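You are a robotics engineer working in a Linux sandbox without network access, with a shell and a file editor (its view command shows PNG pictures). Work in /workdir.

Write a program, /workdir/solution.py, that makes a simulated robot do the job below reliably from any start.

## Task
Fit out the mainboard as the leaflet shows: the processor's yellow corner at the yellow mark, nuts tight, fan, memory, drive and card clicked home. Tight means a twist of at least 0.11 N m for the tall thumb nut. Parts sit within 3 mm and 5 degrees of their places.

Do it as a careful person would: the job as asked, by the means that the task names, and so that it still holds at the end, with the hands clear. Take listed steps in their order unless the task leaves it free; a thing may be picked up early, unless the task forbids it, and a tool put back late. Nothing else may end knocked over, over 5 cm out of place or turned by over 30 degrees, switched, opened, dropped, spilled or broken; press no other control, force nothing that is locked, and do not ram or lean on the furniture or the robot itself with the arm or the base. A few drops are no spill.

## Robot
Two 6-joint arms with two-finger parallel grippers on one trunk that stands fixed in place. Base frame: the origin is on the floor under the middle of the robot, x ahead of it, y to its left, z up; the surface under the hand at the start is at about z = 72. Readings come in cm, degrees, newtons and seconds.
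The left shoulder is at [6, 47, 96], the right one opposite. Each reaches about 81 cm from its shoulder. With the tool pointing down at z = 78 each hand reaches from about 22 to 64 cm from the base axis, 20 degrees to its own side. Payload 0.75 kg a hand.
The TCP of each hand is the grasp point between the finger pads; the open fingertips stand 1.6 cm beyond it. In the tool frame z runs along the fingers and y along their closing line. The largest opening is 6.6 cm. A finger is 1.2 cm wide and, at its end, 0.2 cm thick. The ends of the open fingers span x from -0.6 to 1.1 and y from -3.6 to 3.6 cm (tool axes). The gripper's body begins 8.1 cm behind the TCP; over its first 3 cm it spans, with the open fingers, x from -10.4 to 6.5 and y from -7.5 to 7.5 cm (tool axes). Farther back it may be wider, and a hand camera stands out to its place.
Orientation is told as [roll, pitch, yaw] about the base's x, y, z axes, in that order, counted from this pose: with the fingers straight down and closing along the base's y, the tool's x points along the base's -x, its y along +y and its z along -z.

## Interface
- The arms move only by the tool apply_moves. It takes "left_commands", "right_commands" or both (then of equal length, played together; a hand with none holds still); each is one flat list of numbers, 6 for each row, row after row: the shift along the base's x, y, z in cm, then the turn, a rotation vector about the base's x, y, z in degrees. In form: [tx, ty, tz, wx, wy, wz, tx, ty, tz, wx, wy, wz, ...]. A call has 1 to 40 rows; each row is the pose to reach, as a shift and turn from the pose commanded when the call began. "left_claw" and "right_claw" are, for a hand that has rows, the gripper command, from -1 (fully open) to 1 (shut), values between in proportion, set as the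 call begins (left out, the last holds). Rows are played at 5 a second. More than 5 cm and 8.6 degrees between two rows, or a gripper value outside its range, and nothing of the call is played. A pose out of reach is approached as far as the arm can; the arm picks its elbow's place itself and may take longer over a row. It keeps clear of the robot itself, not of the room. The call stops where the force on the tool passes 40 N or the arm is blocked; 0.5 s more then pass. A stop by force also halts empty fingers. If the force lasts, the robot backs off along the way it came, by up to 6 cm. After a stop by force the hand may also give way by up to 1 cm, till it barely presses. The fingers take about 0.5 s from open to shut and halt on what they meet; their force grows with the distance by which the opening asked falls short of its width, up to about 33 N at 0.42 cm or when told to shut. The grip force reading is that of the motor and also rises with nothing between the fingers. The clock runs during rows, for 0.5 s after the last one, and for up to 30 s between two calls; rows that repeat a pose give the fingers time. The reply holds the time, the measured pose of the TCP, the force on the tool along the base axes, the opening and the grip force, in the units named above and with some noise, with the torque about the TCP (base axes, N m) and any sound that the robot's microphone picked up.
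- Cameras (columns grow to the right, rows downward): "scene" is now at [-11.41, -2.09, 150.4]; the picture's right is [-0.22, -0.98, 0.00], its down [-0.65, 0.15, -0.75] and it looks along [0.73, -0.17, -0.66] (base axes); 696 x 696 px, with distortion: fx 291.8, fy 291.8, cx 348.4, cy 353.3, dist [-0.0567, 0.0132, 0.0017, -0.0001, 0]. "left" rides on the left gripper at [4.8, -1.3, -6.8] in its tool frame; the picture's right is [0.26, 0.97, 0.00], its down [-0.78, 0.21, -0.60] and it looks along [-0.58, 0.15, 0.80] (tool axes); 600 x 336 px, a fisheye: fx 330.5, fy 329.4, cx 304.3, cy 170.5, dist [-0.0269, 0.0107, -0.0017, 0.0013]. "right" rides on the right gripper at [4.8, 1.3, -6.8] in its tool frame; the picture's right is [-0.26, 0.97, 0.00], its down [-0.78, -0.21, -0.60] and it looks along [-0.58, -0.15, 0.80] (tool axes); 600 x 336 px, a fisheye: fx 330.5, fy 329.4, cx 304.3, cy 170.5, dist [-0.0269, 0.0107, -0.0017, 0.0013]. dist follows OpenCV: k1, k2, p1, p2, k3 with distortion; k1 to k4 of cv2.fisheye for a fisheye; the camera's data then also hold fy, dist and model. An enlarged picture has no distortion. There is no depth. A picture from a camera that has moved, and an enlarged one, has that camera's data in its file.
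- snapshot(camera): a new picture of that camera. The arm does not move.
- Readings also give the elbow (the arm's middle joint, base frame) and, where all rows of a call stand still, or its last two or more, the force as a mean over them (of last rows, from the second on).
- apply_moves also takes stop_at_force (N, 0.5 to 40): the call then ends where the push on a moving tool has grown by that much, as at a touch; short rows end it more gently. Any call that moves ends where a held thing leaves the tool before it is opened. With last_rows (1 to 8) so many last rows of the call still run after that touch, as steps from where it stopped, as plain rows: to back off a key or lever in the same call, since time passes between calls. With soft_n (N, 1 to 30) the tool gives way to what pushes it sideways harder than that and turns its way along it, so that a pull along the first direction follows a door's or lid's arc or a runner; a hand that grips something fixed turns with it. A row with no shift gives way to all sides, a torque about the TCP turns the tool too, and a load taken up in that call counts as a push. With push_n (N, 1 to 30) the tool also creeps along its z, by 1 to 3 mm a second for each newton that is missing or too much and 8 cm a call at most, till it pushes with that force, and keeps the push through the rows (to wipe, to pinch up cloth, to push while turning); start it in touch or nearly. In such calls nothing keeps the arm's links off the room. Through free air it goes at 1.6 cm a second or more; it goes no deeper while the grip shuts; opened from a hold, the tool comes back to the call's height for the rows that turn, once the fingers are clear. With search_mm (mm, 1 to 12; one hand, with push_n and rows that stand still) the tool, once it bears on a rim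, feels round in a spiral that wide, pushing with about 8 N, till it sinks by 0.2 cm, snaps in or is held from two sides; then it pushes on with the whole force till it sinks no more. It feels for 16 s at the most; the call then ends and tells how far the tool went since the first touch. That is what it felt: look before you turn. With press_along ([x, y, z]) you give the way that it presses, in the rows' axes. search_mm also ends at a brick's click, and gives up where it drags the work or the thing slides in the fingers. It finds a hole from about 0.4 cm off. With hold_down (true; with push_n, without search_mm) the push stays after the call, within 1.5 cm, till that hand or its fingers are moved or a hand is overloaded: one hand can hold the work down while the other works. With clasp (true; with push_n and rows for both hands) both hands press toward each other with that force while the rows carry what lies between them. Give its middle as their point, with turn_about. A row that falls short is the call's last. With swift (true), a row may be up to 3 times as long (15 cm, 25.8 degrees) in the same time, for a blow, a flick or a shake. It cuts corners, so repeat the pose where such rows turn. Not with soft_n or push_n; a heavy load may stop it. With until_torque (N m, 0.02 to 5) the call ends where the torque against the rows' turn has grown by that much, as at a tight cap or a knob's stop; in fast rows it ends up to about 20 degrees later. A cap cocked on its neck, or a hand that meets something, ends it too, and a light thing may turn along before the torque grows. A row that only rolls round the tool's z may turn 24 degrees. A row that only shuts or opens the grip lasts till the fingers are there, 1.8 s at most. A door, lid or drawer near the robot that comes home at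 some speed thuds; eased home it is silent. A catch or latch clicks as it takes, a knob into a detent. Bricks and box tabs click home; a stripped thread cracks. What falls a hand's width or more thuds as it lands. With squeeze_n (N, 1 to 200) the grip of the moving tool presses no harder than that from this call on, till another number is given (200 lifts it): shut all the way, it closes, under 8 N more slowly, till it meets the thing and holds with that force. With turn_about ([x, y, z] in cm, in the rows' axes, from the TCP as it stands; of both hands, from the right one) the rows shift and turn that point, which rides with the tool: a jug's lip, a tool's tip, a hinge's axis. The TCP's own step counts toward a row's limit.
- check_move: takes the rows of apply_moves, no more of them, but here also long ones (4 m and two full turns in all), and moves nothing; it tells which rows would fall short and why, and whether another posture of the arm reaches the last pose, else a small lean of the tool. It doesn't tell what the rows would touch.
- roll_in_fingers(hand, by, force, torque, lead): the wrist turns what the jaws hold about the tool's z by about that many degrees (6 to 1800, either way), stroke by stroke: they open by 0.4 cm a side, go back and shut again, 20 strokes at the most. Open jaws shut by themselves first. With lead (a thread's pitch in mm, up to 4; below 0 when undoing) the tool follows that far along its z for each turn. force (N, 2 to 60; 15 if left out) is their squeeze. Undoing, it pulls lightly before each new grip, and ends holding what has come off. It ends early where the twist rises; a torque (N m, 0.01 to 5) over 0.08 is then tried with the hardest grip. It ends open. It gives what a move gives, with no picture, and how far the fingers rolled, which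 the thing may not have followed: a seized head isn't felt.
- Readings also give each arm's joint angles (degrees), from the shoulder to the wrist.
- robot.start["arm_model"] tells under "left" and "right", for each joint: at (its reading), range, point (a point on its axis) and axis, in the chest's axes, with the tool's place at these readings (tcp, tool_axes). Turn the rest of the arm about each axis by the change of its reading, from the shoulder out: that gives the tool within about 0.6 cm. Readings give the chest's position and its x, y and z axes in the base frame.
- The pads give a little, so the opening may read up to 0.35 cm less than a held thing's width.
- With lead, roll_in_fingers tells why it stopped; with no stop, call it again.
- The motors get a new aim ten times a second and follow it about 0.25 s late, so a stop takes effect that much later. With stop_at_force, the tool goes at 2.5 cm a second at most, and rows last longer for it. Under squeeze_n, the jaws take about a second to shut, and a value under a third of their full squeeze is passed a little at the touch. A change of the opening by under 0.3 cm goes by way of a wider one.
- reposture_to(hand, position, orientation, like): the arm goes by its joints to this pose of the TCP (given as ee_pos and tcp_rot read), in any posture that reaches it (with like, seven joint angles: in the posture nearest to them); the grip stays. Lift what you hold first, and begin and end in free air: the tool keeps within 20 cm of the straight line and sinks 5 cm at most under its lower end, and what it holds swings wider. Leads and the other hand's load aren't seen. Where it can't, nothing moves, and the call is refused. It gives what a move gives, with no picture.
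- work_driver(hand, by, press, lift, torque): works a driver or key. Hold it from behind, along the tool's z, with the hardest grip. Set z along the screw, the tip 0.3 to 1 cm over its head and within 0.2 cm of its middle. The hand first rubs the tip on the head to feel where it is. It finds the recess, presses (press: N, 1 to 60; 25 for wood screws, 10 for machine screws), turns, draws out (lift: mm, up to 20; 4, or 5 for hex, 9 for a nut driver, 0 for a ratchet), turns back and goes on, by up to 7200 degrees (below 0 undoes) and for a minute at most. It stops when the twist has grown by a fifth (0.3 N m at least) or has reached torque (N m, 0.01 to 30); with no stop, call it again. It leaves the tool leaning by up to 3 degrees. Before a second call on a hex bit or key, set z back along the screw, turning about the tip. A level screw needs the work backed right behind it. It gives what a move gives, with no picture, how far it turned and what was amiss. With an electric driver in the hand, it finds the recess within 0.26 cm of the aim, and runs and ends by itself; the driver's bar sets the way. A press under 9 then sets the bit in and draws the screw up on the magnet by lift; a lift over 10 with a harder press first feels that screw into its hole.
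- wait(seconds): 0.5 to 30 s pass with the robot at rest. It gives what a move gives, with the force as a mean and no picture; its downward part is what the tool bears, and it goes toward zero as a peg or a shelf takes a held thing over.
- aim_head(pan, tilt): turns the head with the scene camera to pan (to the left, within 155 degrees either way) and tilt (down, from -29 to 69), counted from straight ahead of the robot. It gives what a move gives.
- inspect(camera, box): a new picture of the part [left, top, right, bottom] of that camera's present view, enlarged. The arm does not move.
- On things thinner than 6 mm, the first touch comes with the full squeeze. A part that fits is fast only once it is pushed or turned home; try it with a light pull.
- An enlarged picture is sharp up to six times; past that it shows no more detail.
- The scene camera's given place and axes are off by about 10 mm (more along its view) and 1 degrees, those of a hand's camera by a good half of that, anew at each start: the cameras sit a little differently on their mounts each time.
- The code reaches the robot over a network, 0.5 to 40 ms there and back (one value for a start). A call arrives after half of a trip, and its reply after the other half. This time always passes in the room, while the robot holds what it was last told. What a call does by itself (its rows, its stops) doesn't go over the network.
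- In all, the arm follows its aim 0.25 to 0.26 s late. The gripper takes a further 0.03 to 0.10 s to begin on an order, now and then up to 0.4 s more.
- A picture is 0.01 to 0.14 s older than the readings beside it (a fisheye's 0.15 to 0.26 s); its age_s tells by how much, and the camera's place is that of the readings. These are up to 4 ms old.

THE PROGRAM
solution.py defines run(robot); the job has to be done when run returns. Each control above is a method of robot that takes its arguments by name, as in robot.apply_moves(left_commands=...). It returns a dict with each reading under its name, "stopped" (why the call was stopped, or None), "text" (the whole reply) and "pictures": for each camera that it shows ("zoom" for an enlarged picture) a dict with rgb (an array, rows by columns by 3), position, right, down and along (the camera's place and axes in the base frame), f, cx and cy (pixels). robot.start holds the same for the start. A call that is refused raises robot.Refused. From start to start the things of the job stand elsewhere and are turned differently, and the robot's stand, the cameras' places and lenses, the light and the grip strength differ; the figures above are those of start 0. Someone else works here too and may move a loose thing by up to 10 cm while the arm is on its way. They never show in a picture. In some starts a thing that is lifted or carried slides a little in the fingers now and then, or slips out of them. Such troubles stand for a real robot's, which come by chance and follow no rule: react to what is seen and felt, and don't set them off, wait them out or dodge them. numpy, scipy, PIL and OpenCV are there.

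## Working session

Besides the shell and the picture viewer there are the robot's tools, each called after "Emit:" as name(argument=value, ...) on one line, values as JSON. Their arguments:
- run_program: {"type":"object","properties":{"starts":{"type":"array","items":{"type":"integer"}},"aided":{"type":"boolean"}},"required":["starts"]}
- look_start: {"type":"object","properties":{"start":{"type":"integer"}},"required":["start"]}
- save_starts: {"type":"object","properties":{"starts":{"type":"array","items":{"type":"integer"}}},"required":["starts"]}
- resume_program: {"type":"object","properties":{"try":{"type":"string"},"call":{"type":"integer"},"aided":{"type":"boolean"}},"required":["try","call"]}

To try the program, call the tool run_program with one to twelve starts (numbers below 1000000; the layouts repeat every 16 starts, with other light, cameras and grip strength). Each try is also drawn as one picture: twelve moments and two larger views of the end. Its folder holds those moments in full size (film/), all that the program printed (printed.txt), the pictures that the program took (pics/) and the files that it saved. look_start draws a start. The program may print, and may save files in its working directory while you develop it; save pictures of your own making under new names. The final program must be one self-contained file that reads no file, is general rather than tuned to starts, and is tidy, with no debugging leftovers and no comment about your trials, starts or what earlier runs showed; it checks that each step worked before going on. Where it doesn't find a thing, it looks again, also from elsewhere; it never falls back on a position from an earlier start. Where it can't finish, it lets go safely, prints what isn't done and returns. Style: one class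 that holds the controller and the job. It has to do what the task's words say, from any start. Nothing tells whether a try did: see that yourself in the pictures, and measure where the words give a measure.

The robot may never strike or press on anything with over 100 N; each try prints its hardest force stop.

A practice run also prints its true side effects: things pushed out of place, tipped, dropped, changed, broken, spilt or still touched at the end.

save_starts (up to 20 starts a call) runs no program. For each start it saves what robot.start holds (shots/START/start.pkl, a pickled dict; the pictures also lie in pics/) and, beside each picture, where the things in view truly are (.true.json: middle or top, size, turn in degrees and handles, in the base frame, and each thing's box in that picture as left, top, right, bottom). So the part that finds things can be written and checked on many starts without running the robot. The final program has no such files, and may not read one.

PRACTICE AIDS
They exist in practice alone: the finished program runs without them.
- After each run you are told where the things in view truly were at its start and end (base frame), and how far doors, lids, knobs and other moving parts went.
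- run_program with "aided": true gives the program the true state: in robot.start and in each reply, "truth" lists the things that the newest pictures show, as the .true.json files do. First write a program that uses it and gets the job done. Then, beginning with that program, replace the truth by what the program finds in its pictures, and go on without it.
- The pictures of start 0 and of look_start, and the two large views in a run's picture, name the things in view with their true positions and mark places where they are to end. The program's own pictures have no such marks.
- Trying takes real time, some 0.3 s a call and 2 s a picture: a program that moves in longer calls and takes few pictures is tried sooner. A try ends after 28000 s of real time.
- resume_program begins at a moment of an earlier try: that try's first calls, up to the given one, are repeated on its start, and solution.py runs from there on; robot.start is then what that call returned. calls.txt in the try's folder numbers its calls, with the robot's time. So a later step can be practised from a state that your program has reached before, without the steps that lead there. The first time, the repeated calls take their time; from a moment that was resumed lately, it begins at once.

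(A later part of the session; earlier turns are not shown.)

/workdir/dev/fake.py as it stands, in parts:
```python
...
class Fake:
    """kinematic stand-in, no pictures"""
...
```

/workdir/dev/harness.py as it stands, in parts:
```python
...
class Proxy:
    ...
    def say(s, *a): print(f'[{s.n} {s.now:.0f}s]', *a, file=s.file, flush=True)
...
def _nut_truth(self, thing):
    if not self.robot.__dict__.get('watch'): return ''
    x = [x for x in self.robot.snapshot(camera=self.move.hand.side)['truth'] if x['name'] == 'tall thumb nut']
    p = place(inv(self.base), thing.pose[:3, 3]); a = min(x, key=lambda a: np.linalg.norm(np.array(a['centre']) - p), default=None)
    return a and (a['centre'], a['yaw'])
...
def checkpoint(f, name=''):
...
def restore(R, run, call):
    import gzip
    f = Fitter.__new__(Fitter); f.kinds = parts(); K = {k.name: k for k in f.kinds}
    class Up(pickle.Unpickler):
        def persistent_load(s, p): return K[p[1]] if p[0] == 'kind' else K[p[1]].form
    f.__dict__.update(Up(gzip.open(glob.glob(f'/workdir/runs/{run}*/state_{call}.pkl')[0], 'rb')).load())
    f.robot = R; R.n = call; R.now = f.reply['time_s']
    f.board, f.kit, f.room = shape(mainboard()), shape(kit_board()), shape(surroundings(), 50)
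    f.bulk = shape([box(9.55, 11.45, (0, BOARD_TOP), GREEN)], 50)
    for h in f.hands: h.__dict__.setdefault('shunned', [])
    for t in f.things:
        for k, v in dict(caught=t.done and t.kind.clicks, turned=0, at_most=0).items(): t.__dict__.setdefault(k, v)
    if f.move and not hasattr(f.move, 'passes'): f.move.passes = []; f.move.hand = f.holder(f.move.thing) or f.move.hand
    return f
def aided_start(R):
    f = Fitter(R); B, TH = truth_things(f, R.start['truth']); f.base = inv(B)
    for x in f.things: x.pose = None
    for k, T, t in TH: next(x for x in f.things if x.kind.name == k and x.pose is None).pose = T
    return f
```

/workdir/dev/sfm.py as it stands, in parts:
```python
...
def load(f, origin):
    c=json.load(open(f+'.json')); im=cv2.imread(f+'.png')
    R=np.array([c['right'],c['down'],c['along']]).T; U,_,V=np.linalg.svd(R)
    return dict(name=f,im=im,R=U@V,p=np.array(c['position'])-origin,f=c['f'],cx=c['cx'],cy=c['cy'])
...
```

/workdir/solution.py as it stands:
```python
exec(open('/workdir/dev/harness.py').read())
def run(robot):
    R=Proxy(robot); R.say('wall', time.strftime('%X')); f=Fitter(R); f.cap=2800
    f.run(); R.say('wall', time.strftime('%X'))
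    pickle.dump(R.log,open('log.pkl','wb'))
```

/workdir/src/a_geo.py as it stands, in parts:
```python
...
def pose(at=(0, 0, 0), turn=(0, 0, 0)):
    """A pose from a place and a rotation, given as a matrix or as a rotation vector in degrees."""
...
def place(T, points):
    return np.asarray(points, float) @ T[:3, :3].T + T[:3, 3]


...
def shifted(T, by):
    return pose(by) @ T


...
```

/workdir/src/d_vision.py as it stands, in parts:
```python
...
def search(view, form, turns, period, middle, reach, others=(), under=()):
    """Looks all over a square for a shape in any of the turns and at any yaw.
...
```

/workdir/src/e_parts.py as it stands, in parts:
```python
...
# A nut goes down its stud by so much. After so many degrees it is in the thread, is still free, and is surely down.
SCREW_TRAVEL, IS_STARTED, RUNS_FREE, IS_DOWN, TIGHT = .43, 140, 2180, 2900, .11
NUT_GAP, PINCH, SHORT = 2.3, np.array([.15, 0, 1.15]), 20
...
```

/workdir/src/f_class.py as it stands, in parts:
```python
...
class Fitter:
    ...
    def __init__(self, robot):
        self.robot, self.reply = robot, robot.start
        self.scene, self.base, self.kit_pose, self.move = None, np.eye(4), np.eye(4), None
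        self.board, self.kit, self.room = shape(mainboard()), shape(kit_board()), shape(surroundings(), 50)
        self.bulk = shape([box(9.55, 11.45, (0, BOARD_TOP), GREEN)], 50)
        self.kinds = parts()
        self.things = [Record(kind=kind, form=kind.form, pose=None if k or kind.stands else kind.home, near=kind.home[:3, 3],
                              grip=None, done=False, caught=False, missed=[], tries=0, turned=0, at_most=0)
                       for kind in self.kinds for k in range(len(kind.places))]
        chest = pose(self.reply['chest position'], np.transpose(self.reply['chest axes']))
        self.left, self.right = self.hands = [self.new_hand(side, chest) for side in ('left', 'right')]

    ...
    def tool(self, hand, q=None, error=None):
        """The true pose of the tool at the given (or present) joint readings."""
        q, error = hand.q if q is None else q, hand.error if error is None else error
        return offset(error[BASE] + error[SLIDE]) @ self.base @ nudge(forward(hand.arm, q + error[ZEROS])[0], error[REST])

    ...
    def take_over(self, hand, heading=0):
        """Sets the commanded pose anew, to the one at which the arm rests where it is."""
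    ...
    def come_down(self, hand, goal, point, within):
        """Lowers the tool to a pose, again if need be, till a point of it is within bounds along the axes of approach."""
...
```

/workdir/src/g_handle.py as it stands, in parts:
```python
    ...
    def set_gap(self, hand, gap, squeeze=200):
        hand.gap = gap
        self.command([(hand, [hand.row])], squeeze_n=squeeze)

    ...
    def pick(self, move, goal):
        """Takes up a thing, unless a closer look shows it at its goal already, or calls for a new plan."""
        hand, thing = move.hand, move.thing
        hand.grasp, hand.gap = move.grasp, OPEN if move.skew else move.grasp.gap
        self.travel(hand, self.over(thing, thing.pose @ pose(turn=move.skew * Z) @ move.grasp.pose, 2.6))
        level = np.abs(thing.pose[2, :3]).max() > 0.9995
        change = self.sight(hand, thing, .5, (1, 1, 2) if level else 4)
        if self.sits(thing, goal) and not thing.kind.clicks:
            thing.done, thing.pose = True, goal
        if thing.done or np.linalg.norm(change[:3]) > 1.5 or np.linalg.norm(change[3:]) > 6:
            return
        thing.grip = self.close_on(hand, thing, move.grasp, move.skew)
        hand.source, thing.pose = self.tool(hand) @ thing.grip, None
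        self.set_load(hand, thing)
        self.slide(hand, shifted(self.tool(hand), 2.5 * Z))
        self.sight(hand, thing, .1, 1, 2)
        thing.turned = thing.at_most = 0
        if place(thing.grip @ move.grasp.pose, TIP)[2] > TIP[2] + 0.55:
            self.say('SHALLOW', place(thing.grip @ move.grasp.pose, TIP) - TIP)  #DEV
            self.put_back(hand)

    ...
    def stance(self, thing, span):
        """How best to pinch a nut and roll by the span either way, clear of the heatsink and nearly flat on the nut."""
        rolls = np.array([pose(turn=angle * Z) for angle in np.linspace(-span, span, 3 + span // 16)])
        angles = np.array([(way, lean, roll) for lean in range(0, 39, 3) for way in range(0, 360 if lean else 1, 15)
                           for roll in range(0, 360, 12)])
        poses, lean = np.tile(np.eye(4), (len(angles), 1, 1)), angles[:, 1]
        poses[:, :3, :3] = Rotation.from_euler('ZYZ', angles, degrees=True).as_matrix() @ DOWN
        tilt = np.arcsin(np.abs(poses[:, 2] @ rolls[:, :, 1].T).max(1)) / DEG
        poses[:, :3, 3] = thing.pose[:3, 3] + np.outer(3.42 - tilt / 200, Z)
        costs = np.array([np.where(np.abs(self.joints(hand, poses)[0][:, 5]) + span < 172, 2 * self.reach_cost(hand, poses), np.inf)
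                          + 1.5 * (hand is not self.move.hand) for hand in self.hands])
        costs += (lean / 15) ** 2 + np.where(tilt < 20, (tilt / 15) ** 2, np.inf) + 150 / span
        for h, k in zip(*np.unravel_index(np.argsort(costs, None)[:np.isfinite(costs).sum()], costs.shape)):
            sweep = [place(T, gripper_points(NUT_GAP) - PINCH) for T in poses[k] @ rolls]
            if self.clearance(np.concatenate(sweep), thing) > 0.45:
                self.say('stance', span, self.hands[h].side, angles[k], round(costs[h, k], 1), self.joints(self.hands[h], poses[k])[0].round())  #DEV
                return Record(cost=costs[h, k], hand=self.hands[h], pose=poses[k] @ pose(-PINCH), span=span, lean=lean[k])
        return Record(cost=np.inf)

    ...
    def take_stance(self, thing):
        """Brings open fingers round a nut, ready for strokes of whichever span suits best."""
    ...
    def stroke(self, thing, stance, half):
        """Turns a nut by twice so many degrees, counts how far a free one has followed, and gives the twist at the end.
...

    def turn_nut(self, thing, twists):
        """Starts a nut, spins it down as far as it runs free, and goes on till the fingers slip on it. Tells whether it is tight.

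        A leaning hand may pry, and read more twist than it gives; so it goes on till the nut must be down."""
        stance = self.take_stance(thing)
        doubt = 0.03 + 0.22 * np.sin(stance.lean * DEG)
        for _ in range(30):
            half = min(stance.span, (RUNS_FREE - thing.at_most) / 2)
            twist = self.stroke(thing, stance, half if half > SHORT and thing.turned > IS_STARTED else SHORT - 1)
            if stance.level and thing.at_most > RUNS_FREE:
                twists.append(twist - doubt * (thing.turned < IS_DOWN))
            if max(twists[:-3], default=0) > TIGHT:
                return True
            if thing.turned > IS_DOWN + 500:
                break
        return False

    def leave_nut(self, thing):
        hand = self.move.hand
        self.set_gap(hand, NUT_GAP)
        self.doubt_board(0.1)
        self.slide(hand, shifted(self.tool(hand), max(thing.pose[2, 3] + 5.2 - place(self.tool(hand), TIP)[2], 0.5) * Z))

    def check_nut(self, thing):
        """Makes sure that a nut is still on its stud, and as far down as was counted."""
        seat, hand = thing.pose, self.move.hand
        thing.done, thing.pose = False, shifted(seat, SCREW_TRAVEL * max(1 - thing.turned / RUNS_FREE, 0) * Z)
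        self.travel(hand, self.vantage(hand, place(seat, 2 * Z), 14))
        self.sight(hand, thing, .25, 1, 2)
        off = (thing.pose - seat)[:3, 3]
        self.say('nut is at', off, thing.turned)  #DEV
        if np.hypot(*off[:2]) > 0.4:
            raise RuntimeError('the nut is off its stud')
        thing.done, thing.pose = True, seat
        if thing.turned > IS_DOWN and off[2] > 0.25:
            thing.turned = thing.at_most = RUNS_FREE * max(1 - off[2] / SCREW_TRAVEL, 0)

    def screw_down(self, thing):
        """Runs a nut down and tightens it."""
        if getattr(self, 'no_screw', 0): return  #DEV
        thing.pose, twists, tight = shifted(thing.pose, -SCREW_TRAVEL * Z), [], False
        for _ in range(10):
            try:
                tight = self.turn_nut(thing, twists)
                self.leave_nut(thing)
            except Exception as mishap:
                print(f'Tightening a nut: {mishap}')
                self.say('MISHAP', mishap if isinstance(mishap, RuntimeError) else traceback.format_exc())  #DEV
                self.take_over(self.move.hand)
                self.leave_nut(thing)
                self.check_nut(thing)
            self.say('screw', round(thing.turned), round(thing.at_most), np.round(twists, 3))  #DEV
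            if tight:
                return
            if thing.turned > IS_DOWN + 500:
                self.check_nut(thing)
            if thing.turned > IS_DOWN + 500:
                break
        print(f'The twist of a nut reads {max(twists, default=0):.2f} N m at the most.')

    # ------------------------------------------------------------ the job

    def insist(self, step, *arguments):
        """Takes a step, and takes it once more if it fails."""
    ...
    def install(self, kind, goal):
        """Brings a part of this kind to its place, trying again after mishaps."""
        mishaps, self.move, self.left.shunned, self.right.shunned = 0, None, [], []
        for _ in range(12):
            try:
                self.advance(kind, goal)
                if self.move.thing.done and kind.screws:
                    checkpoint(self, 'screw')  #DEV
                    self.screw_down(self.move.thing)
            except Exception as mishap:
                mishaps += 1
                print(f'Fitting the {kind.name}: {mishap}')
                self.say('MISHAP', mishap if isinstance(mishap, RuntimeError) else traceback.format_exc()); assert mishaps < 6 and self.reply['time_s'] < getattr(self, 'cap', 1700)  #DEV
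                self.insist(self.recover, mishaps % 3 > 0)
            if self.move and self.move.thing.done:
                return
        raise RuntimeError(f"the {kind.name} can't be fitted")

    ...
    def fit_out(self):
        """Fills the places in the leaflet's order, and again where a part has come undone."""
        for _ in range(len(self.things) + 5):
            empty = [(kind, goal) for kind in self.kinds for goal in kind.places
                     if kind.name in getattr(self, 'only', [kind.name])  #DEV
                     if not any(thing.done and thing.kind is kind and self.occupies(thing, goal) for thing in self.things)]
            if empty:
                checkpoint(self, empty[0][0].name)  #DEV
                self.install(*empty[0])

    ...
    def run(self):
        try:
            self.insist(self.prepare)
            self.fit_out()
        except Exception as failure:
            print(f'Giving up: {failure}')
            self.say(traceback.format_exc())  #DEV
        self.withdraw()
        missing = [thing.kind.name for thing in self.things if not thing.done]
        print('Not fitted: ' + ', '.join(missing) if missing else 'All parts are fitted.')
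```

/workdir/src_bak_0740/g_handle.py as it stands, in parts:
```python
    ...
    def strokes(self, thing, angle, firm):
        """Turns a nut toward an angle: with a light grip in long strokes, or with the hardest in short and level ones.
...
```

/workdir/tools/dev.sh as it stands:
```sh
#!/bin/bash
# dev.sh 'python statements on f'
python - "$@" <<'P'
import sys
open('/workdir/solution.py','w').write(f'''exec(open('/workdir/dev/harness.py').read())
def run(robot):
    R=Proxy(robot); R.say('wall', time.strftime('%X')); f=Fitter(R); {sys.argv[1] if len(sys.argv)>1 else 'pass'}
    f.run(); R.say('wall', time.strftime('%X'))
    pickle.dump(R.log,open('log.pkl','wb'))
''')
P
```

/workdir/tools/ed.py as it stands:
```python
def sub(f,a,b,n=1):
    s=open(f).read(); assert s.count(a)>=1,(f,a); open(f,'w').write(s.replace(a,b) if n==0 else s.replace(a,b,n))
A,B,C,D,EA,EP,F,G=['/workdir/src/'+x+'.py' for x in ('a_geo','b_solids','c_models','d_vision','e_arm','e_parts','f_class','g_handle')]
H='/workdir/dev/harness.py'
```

```bash
cd /workdir; cp -r src src_bak_1315; python - <<'P'
exec(open('/workdir/tools/ed.py').read())
s=open(G).read()
a=s.index("    def turn_nut(self, thing, twists):"); b=s.index("    def leave_nut(self, thing):")
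s=s[:a]+'''    def turn_nut(self, thing, fully):
        """Starts a nut and spins it down as far as it surely runs free; if asked, it goes on till the fingers slip on the nut.

        A leaning hand may pry, and read more twist than it gives; so it goes on till the nut must be down."""
        stance = self.take_stance(thing)
        doubt = 0.03 + 0.22 * np.sin(stance.lean * DEG)
        for _ in range(30):
            half = min(stance.span, (RUNS_FREE - thing.at_most) / 2)
            if half <= SHORT and not fully:
                return True
            twist = self.stroke(thing, stance, half if half > SHORT and thing.turned > IS_STARTED else SHORT - 1)
            if stance.level:
                (thing.twists if thing.at_most > RUNS_FREE + 2 * SHORT else thing.idle).append(twist)
            if self.twist_felt(thing) - doubt * (thing.turned < IS_DOWN) > TIGHT or thing.turned > IS_DOWN + 400:
                if getattr(self, 'probe', 0):  #DEV
                    self.say('DEEPER'); stance.seen = stance.seen - .3 * Z; stance.centre = stance.centre - .3 * Z  #DEV
                    for _ in range(4): self.stroke(thing, stance, SHORT - 1)  #DEV
                return True
        return False

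    def twist_felt(self, thing):
        """The greatest twist that a nut was felt to take, beyond what was felt while it ran free, and not by the last strokes."""
        return max(thing.twists[:-3]) - np.median(thing.idle) if thing.twists[:-3] else 0

'''+s[b:]
a=s.index("    def screw_down(self, thing):"); b=s.index("    # ------------------------------------------------------------ the job")
s=s[:a]+'''    def screw_down(self, thing, fully):
        """Runs a nut down, or tightens it. It looks at the nut after a mishap, and if the twist is in doubt."""
        if getattr(self, 'no_screw', 0): return  #DEV
        for _ in range(10):
            try:
                finished = self.turn_nut(thing, fully)
                self.leave_nut(thing)
            except Exception as mishap:
                print(f'Turning a nut: {mishap}')
                self.say('MISHAP', mishap if isinstance(mishap, RuntimeError) else traceback.format_exc())  #DEV
                self.take_over(self.move.hand)
                self.leave_nut(thing)
                self.check_nut(thing)
                continue
            self.say('screw', round(thing.turned), round(thing.at_most), np.round(thing.idle, 2), np.round(thing.twists, 2))  #DEV
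            if finished and fully and self.twist_felt(thing) < TIGHT:
                print(f'A nut stalls with a twist that reads {self.twist_felt(thing):.2f} N m.')
                self.check_nut(thing)
                finished = thing.turned > IS_DOWN
            if finished:
                thing.tight = fully
                return
        raise RuntimeError("the nut can't be turned")

    def tighten(self, nuts):
        """Tightens the nuts crosswise, once all are run down, so that the heatsink stays level."""
        def order(thing):
            x, y = thing.pose[:2, 3] - SOCKET
            return x * y < 0, x

        try:
            for thing in sorted(nuts, key=order):
                self.move.thing = thing
                self.screw_down(thing, fully=True)
        except Exception as mishap:
            print(f'Tightening the nuts: {mishap}')
            self.say('MISHAP', mishap if isinstance(mishap, RuntimeError) else traceback.format_exc())  #DEV
            self.insist(self.recover, False)

'''+s[b:]
open(G,'w').write(s)
sub(G,"""                    self.screw_down(self.move.thing)
""","""                    self.move.thing.pose = shifted(goal, -SCREW_TRAVEL * Z)
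                    self.screw_down(self.move.thing, fully=False)
""")
sub(G,"""        for _ in range(len(self.things) + 5):""","""        for _ in range(len(self.things) + 8):""")
sub(G,"""            if empty:
                checkpoint(self, empty[0][0].name)  #DEV
""","""            slack = [thing for thing in self.things if thing.kind.screws and not thing.tight]
            if slack and all(thing.done for thing in slack) and not any(kind.screws for kind, _ in empty):
                checkpoint(self, 'tighten')  #DEV
                self.tighten(slack)
            elif empty:
                checkpoint(self, empty[0][0].name)  #DEV
""")
sub(G,"""        thing.turned = thing.at_most = 0
""","""        thing.turned, thing.at_most, thing.idle, thing.twists = 0, 0, [], []
""")
sub(G,"""        if thing.turned > IS_DOWN and off[2] > 0.25:
            thing.turned = thing.at_most = RUNS_FREE * max(1 - off[2] / SCREW_TRAVEL, 0)
""","""        if thing.turned > IS_DOWN and off[2] > 0.18:
            thing.turned = thing.at_most = RUNS_FREE * max(1 - off[2] / SCREW_TRAVEL, 0)
""")
sub(G,"""        missing = [thing.kind.name for thing in self.things if not thing.done]
""","""        missing = [thing.kind.name for thing in self.things if not thing.done or thing.kind.screws and not thing.tight]
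""")
sub(F,"""grip=None, done=False, caught=False, missed=[], tries=0, turned=0, at_most=0)""","""grip=None, done=False, caught=False, missed=[], tries=0,
                              tight=False, turned=0, at_most=0, idle=[], twists=[])""")
sub(EP,"2180, 2900","2180, 2650")
sub(H,"""turned=0, at_most=0).items()""","""turned=0, at_most=0, tight=False, idle=[], twists=[]).items()""")
sub(H,"""    if not self.robot.__dict__.get('watch'): return ''""","""    if not self.robot.__dict__.get('watch') or thing.at_most < 2100: return ''""")
P
cat > dev/t80.py <<'P'
exec(open('/workdir/dev/fake.py').read().split("if __name__")[0])
os.makedirs('/tmp/fake',exist_ok=True); os.chdir('/tmp/fake')
for L in eval(sys.argv[1]):
  f=aided_start(Proxy(Fake(L))); f.say=lambda *a:None
  for t,p in zip(f.things,pickle.load(open(f'/workdir/dev/found_{L}.pkl','rb'))): t.pose=p
  goals=[g for k in f.kinds for g in k.places]
  for t,goal in list(zip(f.things,goals))[:6]:
    t.pose=shifted(goal,-SCREW_TRAVEL*Z*t.kind.screws); t.done=True
  f.move=Record(hand=f.left); out=[]
  for t in f.things[2:6]:
    t0=time.time(); s=f.stance(t,SHORT); out.append(f"{s.cost:.1f} {s.hand.side[0]} lean {s.lean} {time.time()-t0:.1f}s" if np.isfinite(s.cost) else 'NONE')
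  print(L,out,flush=True)
P
export OMP_NUM_THREADS=1 OPENBLAS_NUM_THREADS=1; (timeout 100 python dev/t80.py "[0,1,2,3]" & timeout 100 python dev/t80.py "[4,6,11,12]"; wait)
```

```text
4 ['10.8 l lean 18 0.1s', '11.2 r lean 15 0.1s', '9.0 l lean 9 0.1s', '9.9 r lean 6 0.1s']
0 ['11.0 r lean 12 0.1s', '9.8 r lean 6 0.1s', '9.7 r lean 3 0.1s', '9.4 r lean 3 0.1s']
6 ['9.8 r lean 6 0.1s', '9.4 r lean 0 0.1s', '9.4 r lean 3 0.1s', '9.2 r lean 0 0.1s']
1 ['12.3 r lean 18 0.1s', '10.1 r lean 6 0.1s', '10.4 r lean 9 0.1s', '9.5 r lean 3 0.1s']
11 ['15.7 r lean 27 0.1s', '11.5 r lean 15 0.1s', '12.3 r lean 15 0.2s', '9.9 r lean 6 0.1s']
2 ['11.1 l lean 21 0.1s', '17.4 l lean 36 0.1s', '8.9 l lean 9 0.1s', '12.7 r lean 21 0.2s']
12 ['9.5 r lean 3 0.1s', '9.3 r lean 0 0.1s', '9.3 r lean 0 0.1s', '9.2 r lean 0 0.1s']
3 ['9.2 l lean 12 0.1s', '10.0 r lean 6 0.1s', '8.3 l lean 6 0.1s', '9.5 r lean 3 0.1s']
```

```bash
cd /workdir; python - <<'P'
exec(open('/workdir/tools/ed.py').read())
sub(G,"1.5 * (hand is not self.move.hand)","0.7 * (hand is not self.move.hand)")
sub(G,"stance.seen - .3 * Z; stance.centre = stance.centre - .3 * Z","stance.seen - .25 * Z; stance.centre = stance.centre - .25 * Z; self.set_gap(stance.hand, NUT_GAP); self.come_down(stance.hand, shifted(self.tool(stance.hand), stance.centre - place(self.tool(stance.hand), PINCH)), PINCH, (.2, .2, .25))")
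P
tools/dev.sh "f.cap=1500; f.only=['processor','heatsink','nut']; f.probe=1; R.watch=True"
```

```text
(no output)
```

Emit:
run_program(starts=[35,52], aided=true)

```text
start 35: the program ran to its end; ended at 1226 s after 773 calls; force stops 0; side effects: none; picture: runs/050_start35/film.png
truly, at the start (base frame, cm): processor middle [37.0, 16.0, 74.4], turned -90.0 degrees; finned heatsink middle [45.8, 36.6, 74.5], turned -30.0 degrees; tall thumb nut middle [32.5, 12.5, 75.1], turned 167.0 degrees; tall thumb nut middle [25.2, 19.0, 73.9], turned 167.0 degrees; tall thumb nut middle [31.6, 25.9, 75.1], turned 144.0 degrees; tall thumb nut middle [33.0, 37.1, 73.9], turned -74.0 degrees; white heatsink fan middle [45.5, 16.0, 73.9], turned -90.0 degrees; red memory stick middle [29.9, -26.5, 75.0], turned 180.0 degrees; red memory stick middle [34.9, -26.5, 75.0], turned 180.0 degrees; plug-in drive middle [32.5, -38.0, 75.0], turned -90.0 degrees; graphics card middle [43.8, -27.0, 76.7], turned -90.0 degrees; test mainboard middle [40.3, -3.0, 75.6], turned -90.0 degrees; blue kit board middle [38.5, -3.0, 73.2], turned -90.0 degrees; mainboard leaflet middle [64.3, 7.6, 85.7], turned -89.0 degrees
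truly, at the end (base frame, cm): finned heatsink middle [43.0, -1.4, 77.5], turned 91.0 degrees; tall thumb nut middle [45.9, 2.5, 78.4], turned -131.0 degrees; tall thumb nut middle [40.0, -5.3, 78.4], turned -99.0 degrees; tall thumb nut middle [46.0, -5.3, 78.4], turned 180.0 degrees; tall thumb nut middle [39.9, 2.5, 78.4], turned -27.0 degrees; white heatsink fan middle [45.5, 16.0, 73.9], turned -90.0 degrees; red memory stick middle [29.9, -26.5, 75.0], turned 180.0 degrees; red memory stick middle [34.9, -26.5, 75.0], turned 180.0 degrees; plug-in drive middle [32.5, -38.0, 75.0], turned -90.0 degrees; graphics card middle [43.8, -27.0, 76.7], turned -90.0 degrees; laptop battery middle [28.0, -64.0, 72.8], turned -89.0 degrees; solid state drive middle [37.0, -60.0, 72.7], turned -92.0 degrees; blue brush middle [27.0, 71.3, 72.3], turned -82.0 degrees; plastic spudger middle [31.0, 71.0, 72.2], turned -94.0 degrees; alcohol pad middle [39.0, 70.0, 73.4], turned -90.0 degrees; blue parts tray middle [32.5, -71.0, 72.9], turned -90.0 degrees
Fitting the processor: the processor doesn't go home
Fitting the nut: the nut doesn't go home
A nut stalls with a twist that reads 0.10 N m.
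Not fitted: fan, stick, stick, drive, card

start 52: the program ran to its end; ended at 1087 s after 611 calls; force stops 0; side effects: none; picture: runs/050_start52/film.png
truly, at the start (base frame, cm): processor middle [42.0, 16.0, 74.4], turned -90.0 degrees; finned heatsink middle [39.2, 38.6, 74.1], turned 146.0 degrees; tall thumb nut middle [37.4, 13.1, 75.1], turned 144.0 degrees; tall thumb nut middle [34.1, 15.7, 75.1], turned -172.0 degrees; tall thumb nut middle [29.0, 25.7, 73.9], turned -62.0 degrees; tall thumb nut middle [30.3, 31.9, 73.9], turned -45.0 degrees; white heatsink fan middle [52.3, 15.4, 73.9], turned 47.0 degrees; red memory stick middle [34.9, -26.5, 75.0], turned -180.0 degrees; red memory stick middle [39.9, -26.5, 75.0], turned -180.0 degrees; plug-in drive middle [37.5, -38.0, 75.0], turned -90.0 degrees; graphics card middle [48.8, -27.0, 76.7], turned -90.0 degrees; test mainboard middle [45.3, -3.0, 75.6], turned -90.0 degrees; blue kit board middle [43.5, -3.0, 73.2], turned -90.0 degrees; mainboard leaflet middle [68.7, 8.9, 85.7], turned -91.0 degrees
truly, at the end (base frame, cm): finned heatsink middle [47.9, -1.3, 77.5], turned -90.0 degrees; tall thumb nut middle [50.8, -5.3, 78.4], turned 137.0 degrees; tall thumb nut middle [50.8, 2.5, 78.4], turned -140.0 degrees; tall thumb nut middle [44.8, -5.2, 78.4], turned -19.0 degrees; tall thumb nut middle [44.8, 2.6, 78.4], turned 42.0 degrees; white heatsink fan middle [52.3, 15.4, 73.9], turned 47.0 degrees; red memory stick middle [34.9, -26.5, 75.0], turned 180.0 degrees; red memory stick middle [39.9, -26.5, 75.0], turned 180.0 degrees; plug-in drive middle [37.5, -38.0, 75.0], turned -90.0 degrees; graphics card middle [48.8, -27.0, 76.7], turned -90.0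 degrees; laptop battery middle [33.0, -64.0, 72.8], turned -89.0 degrees; solid state drive middle [42.0, -60.0, 72.7], turned -92.0 degrees; blue brush middle [32.0, 71.3, 72.3], turned -82.0 degrees; plastic spudger middle [36.0, 71.0, 72.2], turned -94.0 degrees; blue parts tray middle [37.5, -71.0, 72.9], turned -90.0 degrees; alcohol pad middle [44.0, 70.0, 73.4], turned -90.0 degrees
Fitting the processor: stopped in row 8 (left hand): the held thing left the tool; the commanded pose is now the measured one
Not fitted: fan, stick, stick, drive, card
```

```bash
cd /workdir; for s in 35 52; do echo "=== $s"; grep wall runs/050_start$s/log.txt; sed -n '/checkpoint tighten/,$p' runs/050_start$s/log.txt | grep -E "stroke|stance|DEEPER|screw|nut is|MISHAP" | python -c "
import sys,re
row=[]
for l in sys.stdin:
    m=re.search(r'stroke \d+ (\d+) twist (\S+).*\(\[.*\], (\S+)\)',l)
    if m: row.append(f'{m[1]}:{float(m[2]):.2f}/{float(m[3]):.0f}')
    else:
        if row: print('  ',' '.join(row)); row=[]
        print(l.strip()[:150])
print(' '.join(row))
"; done
```

```text
=== 35
[0 0s] wall 13:13:09
[773 1226s] wall 13:52:56
[382 766s] stance 20 right [225   3 180] 8.1 [50. 46. 68. -1. 65.  5.]
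   2215:0.08/-73 2250:-0.02/-85 2286:0.00/-87 2322:0.06/-89 2357:0.06/-91 2393:0.05/-92 2428:0.07/-93 2464:0.08/-94 2500:0.05/-94 2535:0.02/-95 2571:0.08/-95 2606:0.07/-96 2642:0.11/-96 2677:0.17/-97
[441 832s] DEEPER
   2713:-0.00/-97 2748:0.08/-98 2784:0.09/-99 2819:0.10/-99
[461 855s] screw 2819 2819 [-0.07 -0.05 -0.02 -0.03  0.08] [-0.02  0.    0.06  0.06  0.05  0.07  0.08  0.05  0.02  0.08  0.07  0.11  0.17]
[461 855s] stance 20 left [135   9 180] 9.7 [50. 54. 54. -2. 61. -0.]
   2211:0.09/-126 2244:0.10/-126 2278:-0.00/-127 2311:0.08/-127 2344:0.09/-127 2378:0.06/-128 2412:0.08/-128 2446:0.06/-128 2480:0.08/-128 2514:0.08/-129 2549:0.09/-129 2584:0.05/-129 2618:0.07/-129 2653:0.10/-130
[540 958s] DEEPER
   2688:0.04/-130 2722:0.09/-130 2757:0.05/-131 2791:0.12/-131
[560 982s] screw 2791 2791 [ 0.   -0.02 -0.08 -0.02 -0.1   0.09] [ 0.09 -0.    0.08  0.09  0.06  0.08  0.06  0.08  0.08  0.09  0.05  0.07  0.1 ]
[560 982s] stance 20 left [120   3 180] 8.2 [ 54.  49.  63.  -1.  62. -11.]
   2216:-0.02/34 2252:0.08/0 2288:0.10/-16 2324:0.05/-19 2360:0.08/-20 2396:0.11/-21 2432:0.10/-21 2468:0.07/-22 2504:0.06/-22 2539:0.12/-23 2576:0.11/-24 2611:0.09/-24 2647:0.05/-25
[615 1041s] DEEPER
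   2683:0.10/-25 2719:0.13/-26 2755:0.10/-26 2791:0.10/-27
[635 1065s] screw 2791 2791 [-0.03 -0.05 -0.04 -0.05 -0.02] [0.08 0.1  0.05 0.08 0.11 0.1  0.07 0.06 0.12 0.11 0.09 0.05]
[635 1065s] stance 20 right [225   9 180] 9.4 [46. 51. 59. -0. 63. -0.]
   2212:-0.02/-173 2245:-0.03/-173 2278:0.02/-174 2311:-0.01/-174 2344:0.01/-174 2377:-0.04/-174 2409:0.02/-174 2443:0.02/-174 2476:-0.05/-175 2508:0.02/-175 2541:-0.04/-175 2574:-0.04/-175 2607:-0.02/-176 2640:0.01/-176 2673:-0.00/-176 2705:0.01/-176 2738:-0.02/-177 2771:-0.01/-177 2804:0.04/-177 2837:-0.02/-177 2869:0.01/-177 2902:0.01/-178 2934:0.07/-178 2967:0.04/-178 3000:0.02/-178 3033:0.03/-179 3066:0.05/-179
[747 1193s] DEEPER
   3099:0.03/-179 3132:0.03/-180 3164:0.04/-180 3197:0.03/180
[767 1216s] screw 3197 3197 [-0.07 -0.03 -0.02 -0.04 -0.02] [-0.03  0.02 -0.01  0.01 -0.04  0.02  0.02 -0.05  0.02 -0.04 -0.04 -0.02  0.01 -0.    0.01
[769 1218s] nut is at [ 0.09  0.02 -0.25] 3197.0764914208003

=== 52
[0 0s] wall 13:13:09
[611 1087s] wall 13:48:57
[357 768s] stance 20 right [225   6 180] 8.4 [47. 50. 62.  1. 62.  1.]
   2213:0.12/16 2247:0.15/-9 2281:0.16/-12 2315:0.15/-14 2348:0.17/-15
[382 799s] DEEPER
   2383:0.12/-17 2417:0.15/-18 2451:0.04/-19 2485:0.09/-19
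[402 823s] screw 2485 2485 [-0.05 -0.03  0.   -0.04  0.12] [0.15 0.16 0.15 0.17]
[402 823s] stance 20 left [135  18 180] 11.5 [45. 57. 50. -0. 56. -1.]
   2205:0.18/-130 2234:0.13/-130 2262:0.12/-131 2291:0.11/-132 2319:0.12/-132 2347:0.08/-133 2375:0.11/-133 2404:0.08/-134 2432:0.12/-135 2461:0.08/-135 2489:0.05/-136 2518:0.06/-136 2546:0.08/-136 2575:0.07/-137 2603:0.05/-137 2632:0.06/-138 2661:0.06/-138
[474 910s] DEEPER
   2689:0.06/-139 2717:0.08/-139 2745:0.05/-140 2773:0.07/-140
[495 936s] screw 2773 2773 [-0.01 -0.07 -0.02 -0.04 -0.05  0.18] [0.13 0.12 0.11 0.12 0.08 0.11 0.08 0.12 0.08 0.05 0.06 0.08 0.06 0.05 0.06 0.06]
[495 936s] stance 20 left [135   9 180] 8.9 [49. 53. 55. -1. 63.  4.]
   2212:-0.01/103 2245:0.12/74 2278:0.14/49 2311:0.12/48 2343:0.15/47 2376:0.12/46 2408:0.12/45 2441:0.14/45
[530 976s] DEEPER
   2474:0.16/44 2506:0.10/43 2539:0.07/43 2572:0.07/42
[556 1012s] screw 2572 2572 [-0.04 -0.03 -0.06 -0.02 -0.03 -0.02] [0.11 0.14 0.12 0.15 0.12 0.12 0.14]
[556 1012s] stance 20 right [225  12 180] 10.3 [43. 55. 51.  2. 61. -3.]
   2209:0.17/147 2240:0.06/144 2272:0.18/143 2303:0.14/142 2334:0.17/141 2366:0.17/140
[587 1056s] DEEPER
   2397:0.22/140 2429:0.18/139 2460:0.17/138 2491:0.13/137
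[607 1079s] screw 2491 2491 [-0.03 -0.03 -0.06 -0.03 -0.06  0.17] [0.06 0.18 0.14 0.17 0.17]
```

```bash
cd /workdir; for s in 35 52; do echo "=== $s"; sed -n '1,/checkpoint tighten/p' runs/050_start$s/log.txt | grep -E "stroke [0-9]+ 2[01]|stance 161|screw |MISHAP" | cut -c1-230; done; grep -E "stroke" runs/050_start35/log.txt | tail -36 | cut -c1-200
```

```text
=== 35
[37 86s] MISHAP the processor doesn't go home
[124 251s] stance 161 left [135   9 180] 2.7 [50. 54. 54. -3. 61.  0.]
[167 339s] stroke 322 2099 twist 0.068 astray [ 0.14 -0.01  0.2 ] [ 0.   -0.03 -0.06] [-0.03 -0.06  0.  ] tilt 3 1.54 10.6 
[171 345s] stroke 81 2178 twist -0.04 astray [ 0.02 -0.02  0.05] [-0.01  0.03 -0.03] [-0.03 -0.06  0.  ] tilt 7 1.55 12.1 ([45.9, 2.3, 78.4], -126.0)
[173 348s] screw 2178 2178 [ 0.   -0.02 -0.08 -0.02 -0.1 ] []
[195 386s] stance 161 right [225   6 180] 3.0 [46. 54. 54. -0. 69. -0.]
[234 474s] stroke 322 2069 twist 0.041 astray [-0.14 -0.06 -0.41] [-0.02 -0.    0.01] [ 0.01 -0.01  0.  ] tilt 2 1.49 10.4 
[238 480s] stroke 111 2179 twist 0.011 astray [ 0.01  0.05 -0.11] [-0.07 -0.01  0.15] [-0.01 -0.01  0.  ] tilt 4 1.53 10.7 ([45.9, -5.5, 78.4], -173.0)
[240 484s] screw 2179 2179 [-0.07 -0.03 -0.02 -0.04] []
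[265 528s] stance 161 left [120   3 180] 1.6 [ 54.  49.  63.  -1.  62. -11.]
[301 608s] stroke 322 2075 twist 0.027 astray [ 0.04 -0.   -0.13] [-0.07  0.07  0.21] [0. 0. 0.] tilt 0 1.57 10.7 
[305 614s] stroke 105 2180 twist -0.047 astray [ 0.02 -0.07 -0.16] [-0.03 -0.08  0.17] [0.01 0.02 0.  ] tilt 2 1.56 11.8 ([39.9, 2.3, 78.4], 72.0)
[307 617s] screw 2180 2180 [-0.03 -0.05 -0.04 -0.05] []
[325 650s] MISHAP the nut doesn't go home
[340 671s] stance 161 right [225   3 180] 2.2 [50. 47. 68. -1. 65.  5.]
[376 756s] stroke 322 2073 twist -0.064 astray [-0.13  0.07 -0.24] [0.03 0.04 0.23] [ 0.02 -0.01  0.  ] tilt 1 1.54 10.6 
[380 762s] stroke 107 2179 twist -0.003 astray [ 0.02  0.09 -0.21] [-0.09  0.02  0.24] [ 0.02 -0.01  0.  ] tilt 2 1.52 11.2 ([39.9, -5.5, 78.4], -43.0)
[382 766s] screw 2179 2179 [-0.07 -0.05 -0.02 -0.03] []
=== 52
[30 78s] MISHAP stopped in row 8 (left hand): the held thing left the tool; the commanded pose is now the measured one
[101 238s] stance 161 left [120  18 204] 5.8 [43. 58. 48.  6. 58.  4.]
[141 324s] stroke 322 2079 twist 0.024 astray [ 0.15 -0.12 -0.02] [-0.08  0.04  0.19] [-0.04 -0.03  0.  ] tilt 11 1.63 11.7 
[145 330s] stroke 101 2177 twist 0.019 astray [ 0.06 -0.11 -0.22] [-0.06 -0.02  0.24] [-0.03  0.02  0.  ] tilt 8 1.56 10.8 ([50.9, 2.4, 78.4], -129.0)
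[147 333s] screw 2177 2177 [-0.01 -0.07 -0.02 -0.04 -0.05] []
[167 369s] stance 161 right [225  12 180] 4.3 [42. 56. 50.  2. 62. -3.]
[213 472s] stroke 322 2093 twist -0.015 astray [ 0.07  0.02 -0.26] [-0.03 -0.03  0.24] [-0.   -0.03  0.  ] tilt 3 1.5 9.6 
[219 481s] stroke 87 2177 twist 0.046 astray [-0.02 -0.04 -0.4 ] [-0.05 -0.02 -0.11] [-0.01 -0.01  0.  ] tilt 9 1.62 11.1 ([50.9, -5.4, 78.4], 171.0)
[221 484s] screw 2177 2177 [-0.03 -0.03 -0.06 -0.03 -0.06] []
[246 531s] stance 161 left [135   9 180] 2.7 [49. 54. 54. -1. 63.  4.]
[286 621s] stroke 322 2097 twist 0.015 astray [-0.03  0.1  -0.23] [ 0.04 -0.04  0.2 ] [-0.03 -0.04  0.  ] tilt 3 1.58 10.1 
[290 627s] stroke 83 2179 twist -0.006 astray [ 0.01  0.01 -0.31] [-0.   -0.08  0.31] [-0.02 -0.04  0.  ] tilt 5 1.51 9.2 ([44.9, 2.4, 78.4], 138.0)
[292 630s] screw 2179 2179 [-0.04 -0.03 -0.06 -0.02 -0.03] []
[314 668s] stance 161 right [225   3 180] 2.6 [47. 52. 57.  1. 68.  1.]
[351 759s] stroke 322 2075 twist 0.019 astray [-0.01 -0.01 -0.19] [0.01 0.05 0.11] [-0.01  0.02  0.  ] tilt 1 1.53 9.6 
[355 765s] stroke 105 2179 twist -0.053 astray [-0.09 -0.01 -0.17] [-0.07  0.02  0.22] [-0.02  0.02  0.  ] tilt 3 1.55 10.5 ([44.8, -5.4, 78.4], 50.0)
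[357 768s] screw 2179 2179 [-0.05 -0.03  0.   -0.04] []
[615 1041s] stroke 38 2647 twist 0.048 astray [-0.14  0.11 -0.21] [ 0.05 -0.08  0.15] [ 0.   -0.01  0.  ] tilt 0 1.47 23.4 ([39.9, 2.5, 78.4], -25.0)
[621 1049s] stroke 38 2683 twist 0.105 astray [ 0.09  0.02 -0.11] [0.01 0.04 0.11] [ 0.01 -0.01  0.  ] tilt 0 1.49 22.8 ([39.9, 2.5, 78.4], -25.0)
[625 1053s] stroke 38 2719 twist 0.131 astray [-0.09  0.04 -0.21] [ 0.03 -0.05  0.21] [ 0.02 -0.01  0.  ] tilt 0 1.47 23.3 ([39.9, 2.5, 78.4], -26.0)
[629 1057s] stroke 38 2755 twist 0.103 astray [ 0.02  0.   -0.01] [-0.03  0.21 -0.02] [ 0.02 -0.01  0.  ] tilt 0 1.48 22.4 ([39.9, 2.5, 78.4], -26.0)
[633 1062s] stroke 38 2791 twist 0.105 astray [-0.09  0.14 -0.21] [ 0.03 -0.03  0.16] [ 0.01 -0.    0.  ] tilt 0 1.49 23.1 ([39.9, 2.5, 78.4], -27.0)
[643 1082s] stroke 38 2212 twist -0.024 astray [-0.16 -0.14 -0.11] [0.1  0.04 0.09] [ 0.01 -0.    0.  ] tilt 0 1.48 23.1 ([46.0, -5.3, 78.4], -173.0)
[647 1086s] stroke 38 2245 twist -0.033 astray [-0.08 -0.09 -0.01] [0.08 0.04 0.06] [-0. -0.  0.] tilt 0 1.49 23.1 ([46.0, -5.3, 78.4], -173.0)
[651 1090s] stroke 38 2278 twist 0.022 astray [-0.16  0.03  0.05] [-0.02  0.01 -0.07] [ 0. -0.  0.] tilt 0 1.47 23.2 ([46.0, -5.3, 78.4], -174.0)
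[655 1094s] stroke 38 2311 twist -0.007 astray [-0.09 -0.07  0.02] [0.04 0.03 0.01] [0. 0. 0.] tilt 0 1.49 23.0 ([46.0, -5.3, 78.4], -174.0)
[659 1099s] stroke 38 2344 twist 0.005 astray [-0.09  0.03  0.02] [-0.05 -0.04 -0.01] [0.01 0.   0.  ] tilt 0 1.47 22.9 ([46.0, -5.3, 78.4], -174.0)
[663 1103s] stroke 38 2377 twist -0.038 astray [-0.17 -0.1  -0.05] [-0.06 -0.02  0.06] [ 0.01 -0.    0.  ] tilt 0 1.49 23.4 ([46.0, -5.3, 78.4], -174.0)
[667 1108s] stroke 38 2409 twist 0.02 astray [-0.12 -0.06 -0.  ] [ 0.02  0.01 -0.02] [0.01 0.   0.  ] tilt 0 1.51 23.3 ([46.0, -5.3, 78.4], -174.0)
[671 1112s] stroke 38 2443 twist 0.019 astray [-0.14 -0.01  0.1 ] [-0.02 -0.04 -0.13] [-0.  0.  0.] tilt 0 1.48 23.0 ([46.0, -5.3, 78.4], -174.0)
[675 1116s] stroke 38 2476 twist -0.047 astray [-0.02  0.09  0.14] [-0.08 -0.03 -0.11] [ 0.01 -0.01  0.  ] tilt 0 1.49 22.9 ([46.0, -5.3, 78.4], -175.0)
[679 1120s] stroke 38 2508 twist 0.017 astray [-0.13 -0.08  0.01] [ 0.05  0.02 -0.02] [ 0.01 -0.01  0.  ] tilt 0 1.49 22.9 ([46.0, -5.3, 78.4], -175.0)
[683 1124s] stroke 38 2541 twist -0.042 astray [-0.2   0.    0.01] [-0.04 -0.01  0.01] [ 0.01 -0.    0.  ] tilt 0 1.5 22.6 ([46.0, -5.3, 78.4], -175.0)
[687 1129s] stroke 38 2574 twist -0.037 astray [-0.14 -0.04 -0.02] [-0.01  0.03 -0.01] [ 0.01 -0.    0.  ] tilt 0 1.49 23.0 ([46.0, -5.3, 78.4], -175.0)
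[691 1133s] stroke 38 2607 twist -0.02 astray [-0.13 -0.04 -0.07] [-0.01 -0.01  0.06] [0.02 0.   0.  ] tilt 0 1.51 23.0 ([46.0, -5.3, 78.4], -176.0)
[695 1137s] stroke 38 2640 twist 0.015 astray [-0.15 -0.08 -0.08] [0.12 0.04 0.11] [0.01 0.   0.  ] tilt 0 1.49 23.2 ([46.0, -5.3, 78.4], -176.0)
[699 1141s] stroke 38 2673 twist -0.003 astray [-0.2  -0.06  0.01] [ 0.    0.01 -0.03] [ 0.01 -0.01  0.  ] tilt 0 1.5 23.2 ([46.0, -5.3, 78.4], -176.0)
[703 1146s] stroke 38 2705 twist 0.007 astray [-0.23 -0.08 -0.06] [0.02 0.01 0.05] [ 0.02 -0.01  0.  ] tilt 0 1.5 22.9 ([46.0, -5.3, 78.4], -176.0)
[707 1150s] stroke 38 2738 twist -0.017 astray [-0.1  -0.08 -0.03] [-0.02  0.03  0.01] [ 0.02 -0.01  0.  ] tilt 0 1.49 23.2 ([46.0, -5.3, 78.4], -177.0)
[711 1155s] stroke 38 2771 twist -0.012 astray [-0.13  0.03  0.03] [-0.08 -0.04 -0.02] [ 0.03 -0.    0.  ] tilt 0 1.49 22.4 ([46.0, -5.3, 78.4], -177.0)
[715 1159s] stroke 38 2804 twist 0.039 astray [-0.23 -0.07 -0.09] [0.09 0.05 0.12] [0.01 0.   0.  ] tilt 0 1.53 22.9 ([46.0, -5.3, 78.4], -177.0)
[719 1163s] stroke 38 2837 twist -0.017 astray [-0.09 -0.03  0.09] [-0.04 -0.01 -0.11] [0.01 0.   0.  ] tilt 0 1.5 22.9 ([46.0, -5.3, 78.4], -177.0)
[723 1167s] stroke 38 2869 twist 0.015 astray [-0.14  0.05  0.05] [-0.06 -0.03 -0.02] [ 0.02 -0.    0.  ] tilt 0 1.52 23.0 ([46.0, -5.3, 78.4], -177.0)
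[727 1172s] stroke 38 2902 twist 0.009 astray [-0.13 -0.06  0.1 ] [-0.09 -0.04 -0.03] [ 0.03 -0.01  0.  ] tilt 0 1.52 22.6 ([46.0, -5.3, 78.4], -178.0)
[731 1176s] stroke 38 2934 twist 0.068 astray [-0.1   0.02  0.1 ] [-0.1  -0.05 -0.07] [ 0.03 -0.01  0.  ] tilt 0 1.53 23.1 ([46.0, -5.3, 78.4], -178.0)
[735 1180s] stroke 38 2967 twist 0.036 astray [-0.19 -0.06  0.01] [-0.03  0.    0.01] [ 0.02 -0.01  0.  ] tilt 0 1.51 23.2 ([46.0, -5.3, 78.4], -178.0)
[739 1184s] stroke 38 3000 twist 0.019 astray [-0.21 -0.01 -0.01] [ 0.   -0.    0.02] [ 0.02 -0.    0.  ] tilt 0 1.53 22.5 ([46.0, -5.3, 78.4], -178.0)
[743 1189s] stroke 38 3033 twist 0.026 astray [-0.04 -0.08  0.11] [-0.11 -0.06 -0.08] [ 0.01 -0.    0.  ] tilt 0 1.51 23.1 ([46.0, -5.3, 78.4], -179.0)
[747 1193s] stroke 38 3066 twist 0.046 astray [-0.19 -0.04  0.04] [-0.01 -0.    0.02] [ 0.03 -0.01  0.  ] tilt 0 1.51 22.7 ([46.0, -5.3, 78.4], -179.0)
[753 1200s] stroke 38 3099 twist 0.026 astray [-0.14  0.02 -0.04] [0.03 0.01 0.03] [ 0.02 -0.01  0.  ] tilt 0 1.49 23.1 ([46.0, -5.3, 78.4], -179.0)
[757 1204s] stroke 38 3132 twist 0.03 astray [-0.09 -0.03 -0.02] [ 0.01 -0.   -0.02] [ 0.03 -0.01  0.  ] tilt 0 1.5 23.0 ([46.0, -5.3, 78.4], -180.0)
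[761 1209s] stroke 38 3164 twist 0.038 astray [-0.17 -0.06  0.01] [0.03 0.03 0.02] [ 0.04 -0.02  0.  ] tilt 0 1.49 23.6 ([46.0, -5.3, 78.4], -180.0)
[765 1213s] stroke 38 3197 twist 0.031 astray [-0.14  0.03  0.02] [-0.04 -0.01  0.08] [ 0.03 -0.01  0.  ] tilt 0 1.49 23.2 ([46.0, -5.3, 78.4], 180.0)
```

```bash
cd /workdir; ls view | head -50; ls pics | head; ls shots/0 shots/0/pics; python - <<'P'
import json
t=json.load(open('/workdir/shots/0/pics/000_scene.true.json'))
for x in t['things']:
    if x['name'] in('tall thumb nut','test mainboard','finned heatsink','mainboard leaflet'): print(x)
print([k for k in t])
P
```

```text
a.png
d_a.png
d_b.png
d_card.png
d_heatsink.png
l.png
leaf.png
m.png
m2.png
o.png
shots/0:
pics
start.pkl

shots/0/pics:
000_left.json
000_left.png
000_left.true.json
000_right.json
000_right.png
000_right.true.json
000_scene.json
000_scene.png
000_scene.true.json
{'name': 'finned heatsink', 'centre': [55.7, 18.9, 74.6], 'size': [9.4, 7.4, 2.9], 'yaw': -98.0, 'tilt': 0, 'foot_top_z': [73.2, 76.1], 'box': [223, 392, 256, 414]}
{'name': 'tall thumb nut', 'centre': [33.9, 2.1, 73.9], 'size': [1.6, 1.6, 3.8], 'yaw': 93.0, 'tilt': 0, 'foot_top_z': [72.0, 75.8], 'box': [291, 447, 297, 458]}
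{'name': 'tall thumb nut', 'centre': [45.3, 4.9, 75.1], 'size': [1.6, 1.6, 3.8], 'yaw': 2.0, 'tilt': 0, 'foot_top_z': [73.2, 77.0], 'box': [280, 414, 285, 425]}
{'name': 'tall thumb nut', 'centre': [43.3, 12.8, 75.1], 'size': [1.6, 1.6, 3.8], 'yaw': -12.0, 'tilt': 0, 'foot_top_z': [73.2, 77.0], 'box': [253, 424, 259, 434]}
{'name': 'tall thumb nut', 'centre': [35.0, 17.9, 73.9], 'size': [1.6, 1.6, 3.8], 'yaw': 153.0, 'tilt': 0, 'foot_top_z': [72.0, 75.8], 'box': [235, 453, 242, 464]}
{'name': 'test mainboard', 'centre': [50.3, -18.0, 75.6], 'size': [24.5, 20.5, 4.8], 'yaw': -90.0, 'tilt': 0, 'foot_top_z': [73.2, 78.0], 'box': [311, 373, 395, 432]}
['time_s', 'things']
```

```bash
cd /workdir; cat > solution.py <<'P'
import time
exec(open('/workdir/dev/lib.py').read())
def run(robot):
    t0 = time.strftime('%X')
    for _ in range(3):
        robot.wait(seconds=4)
    print(t0, time.strftime('%X'))
P
```

```text
(no output)
```

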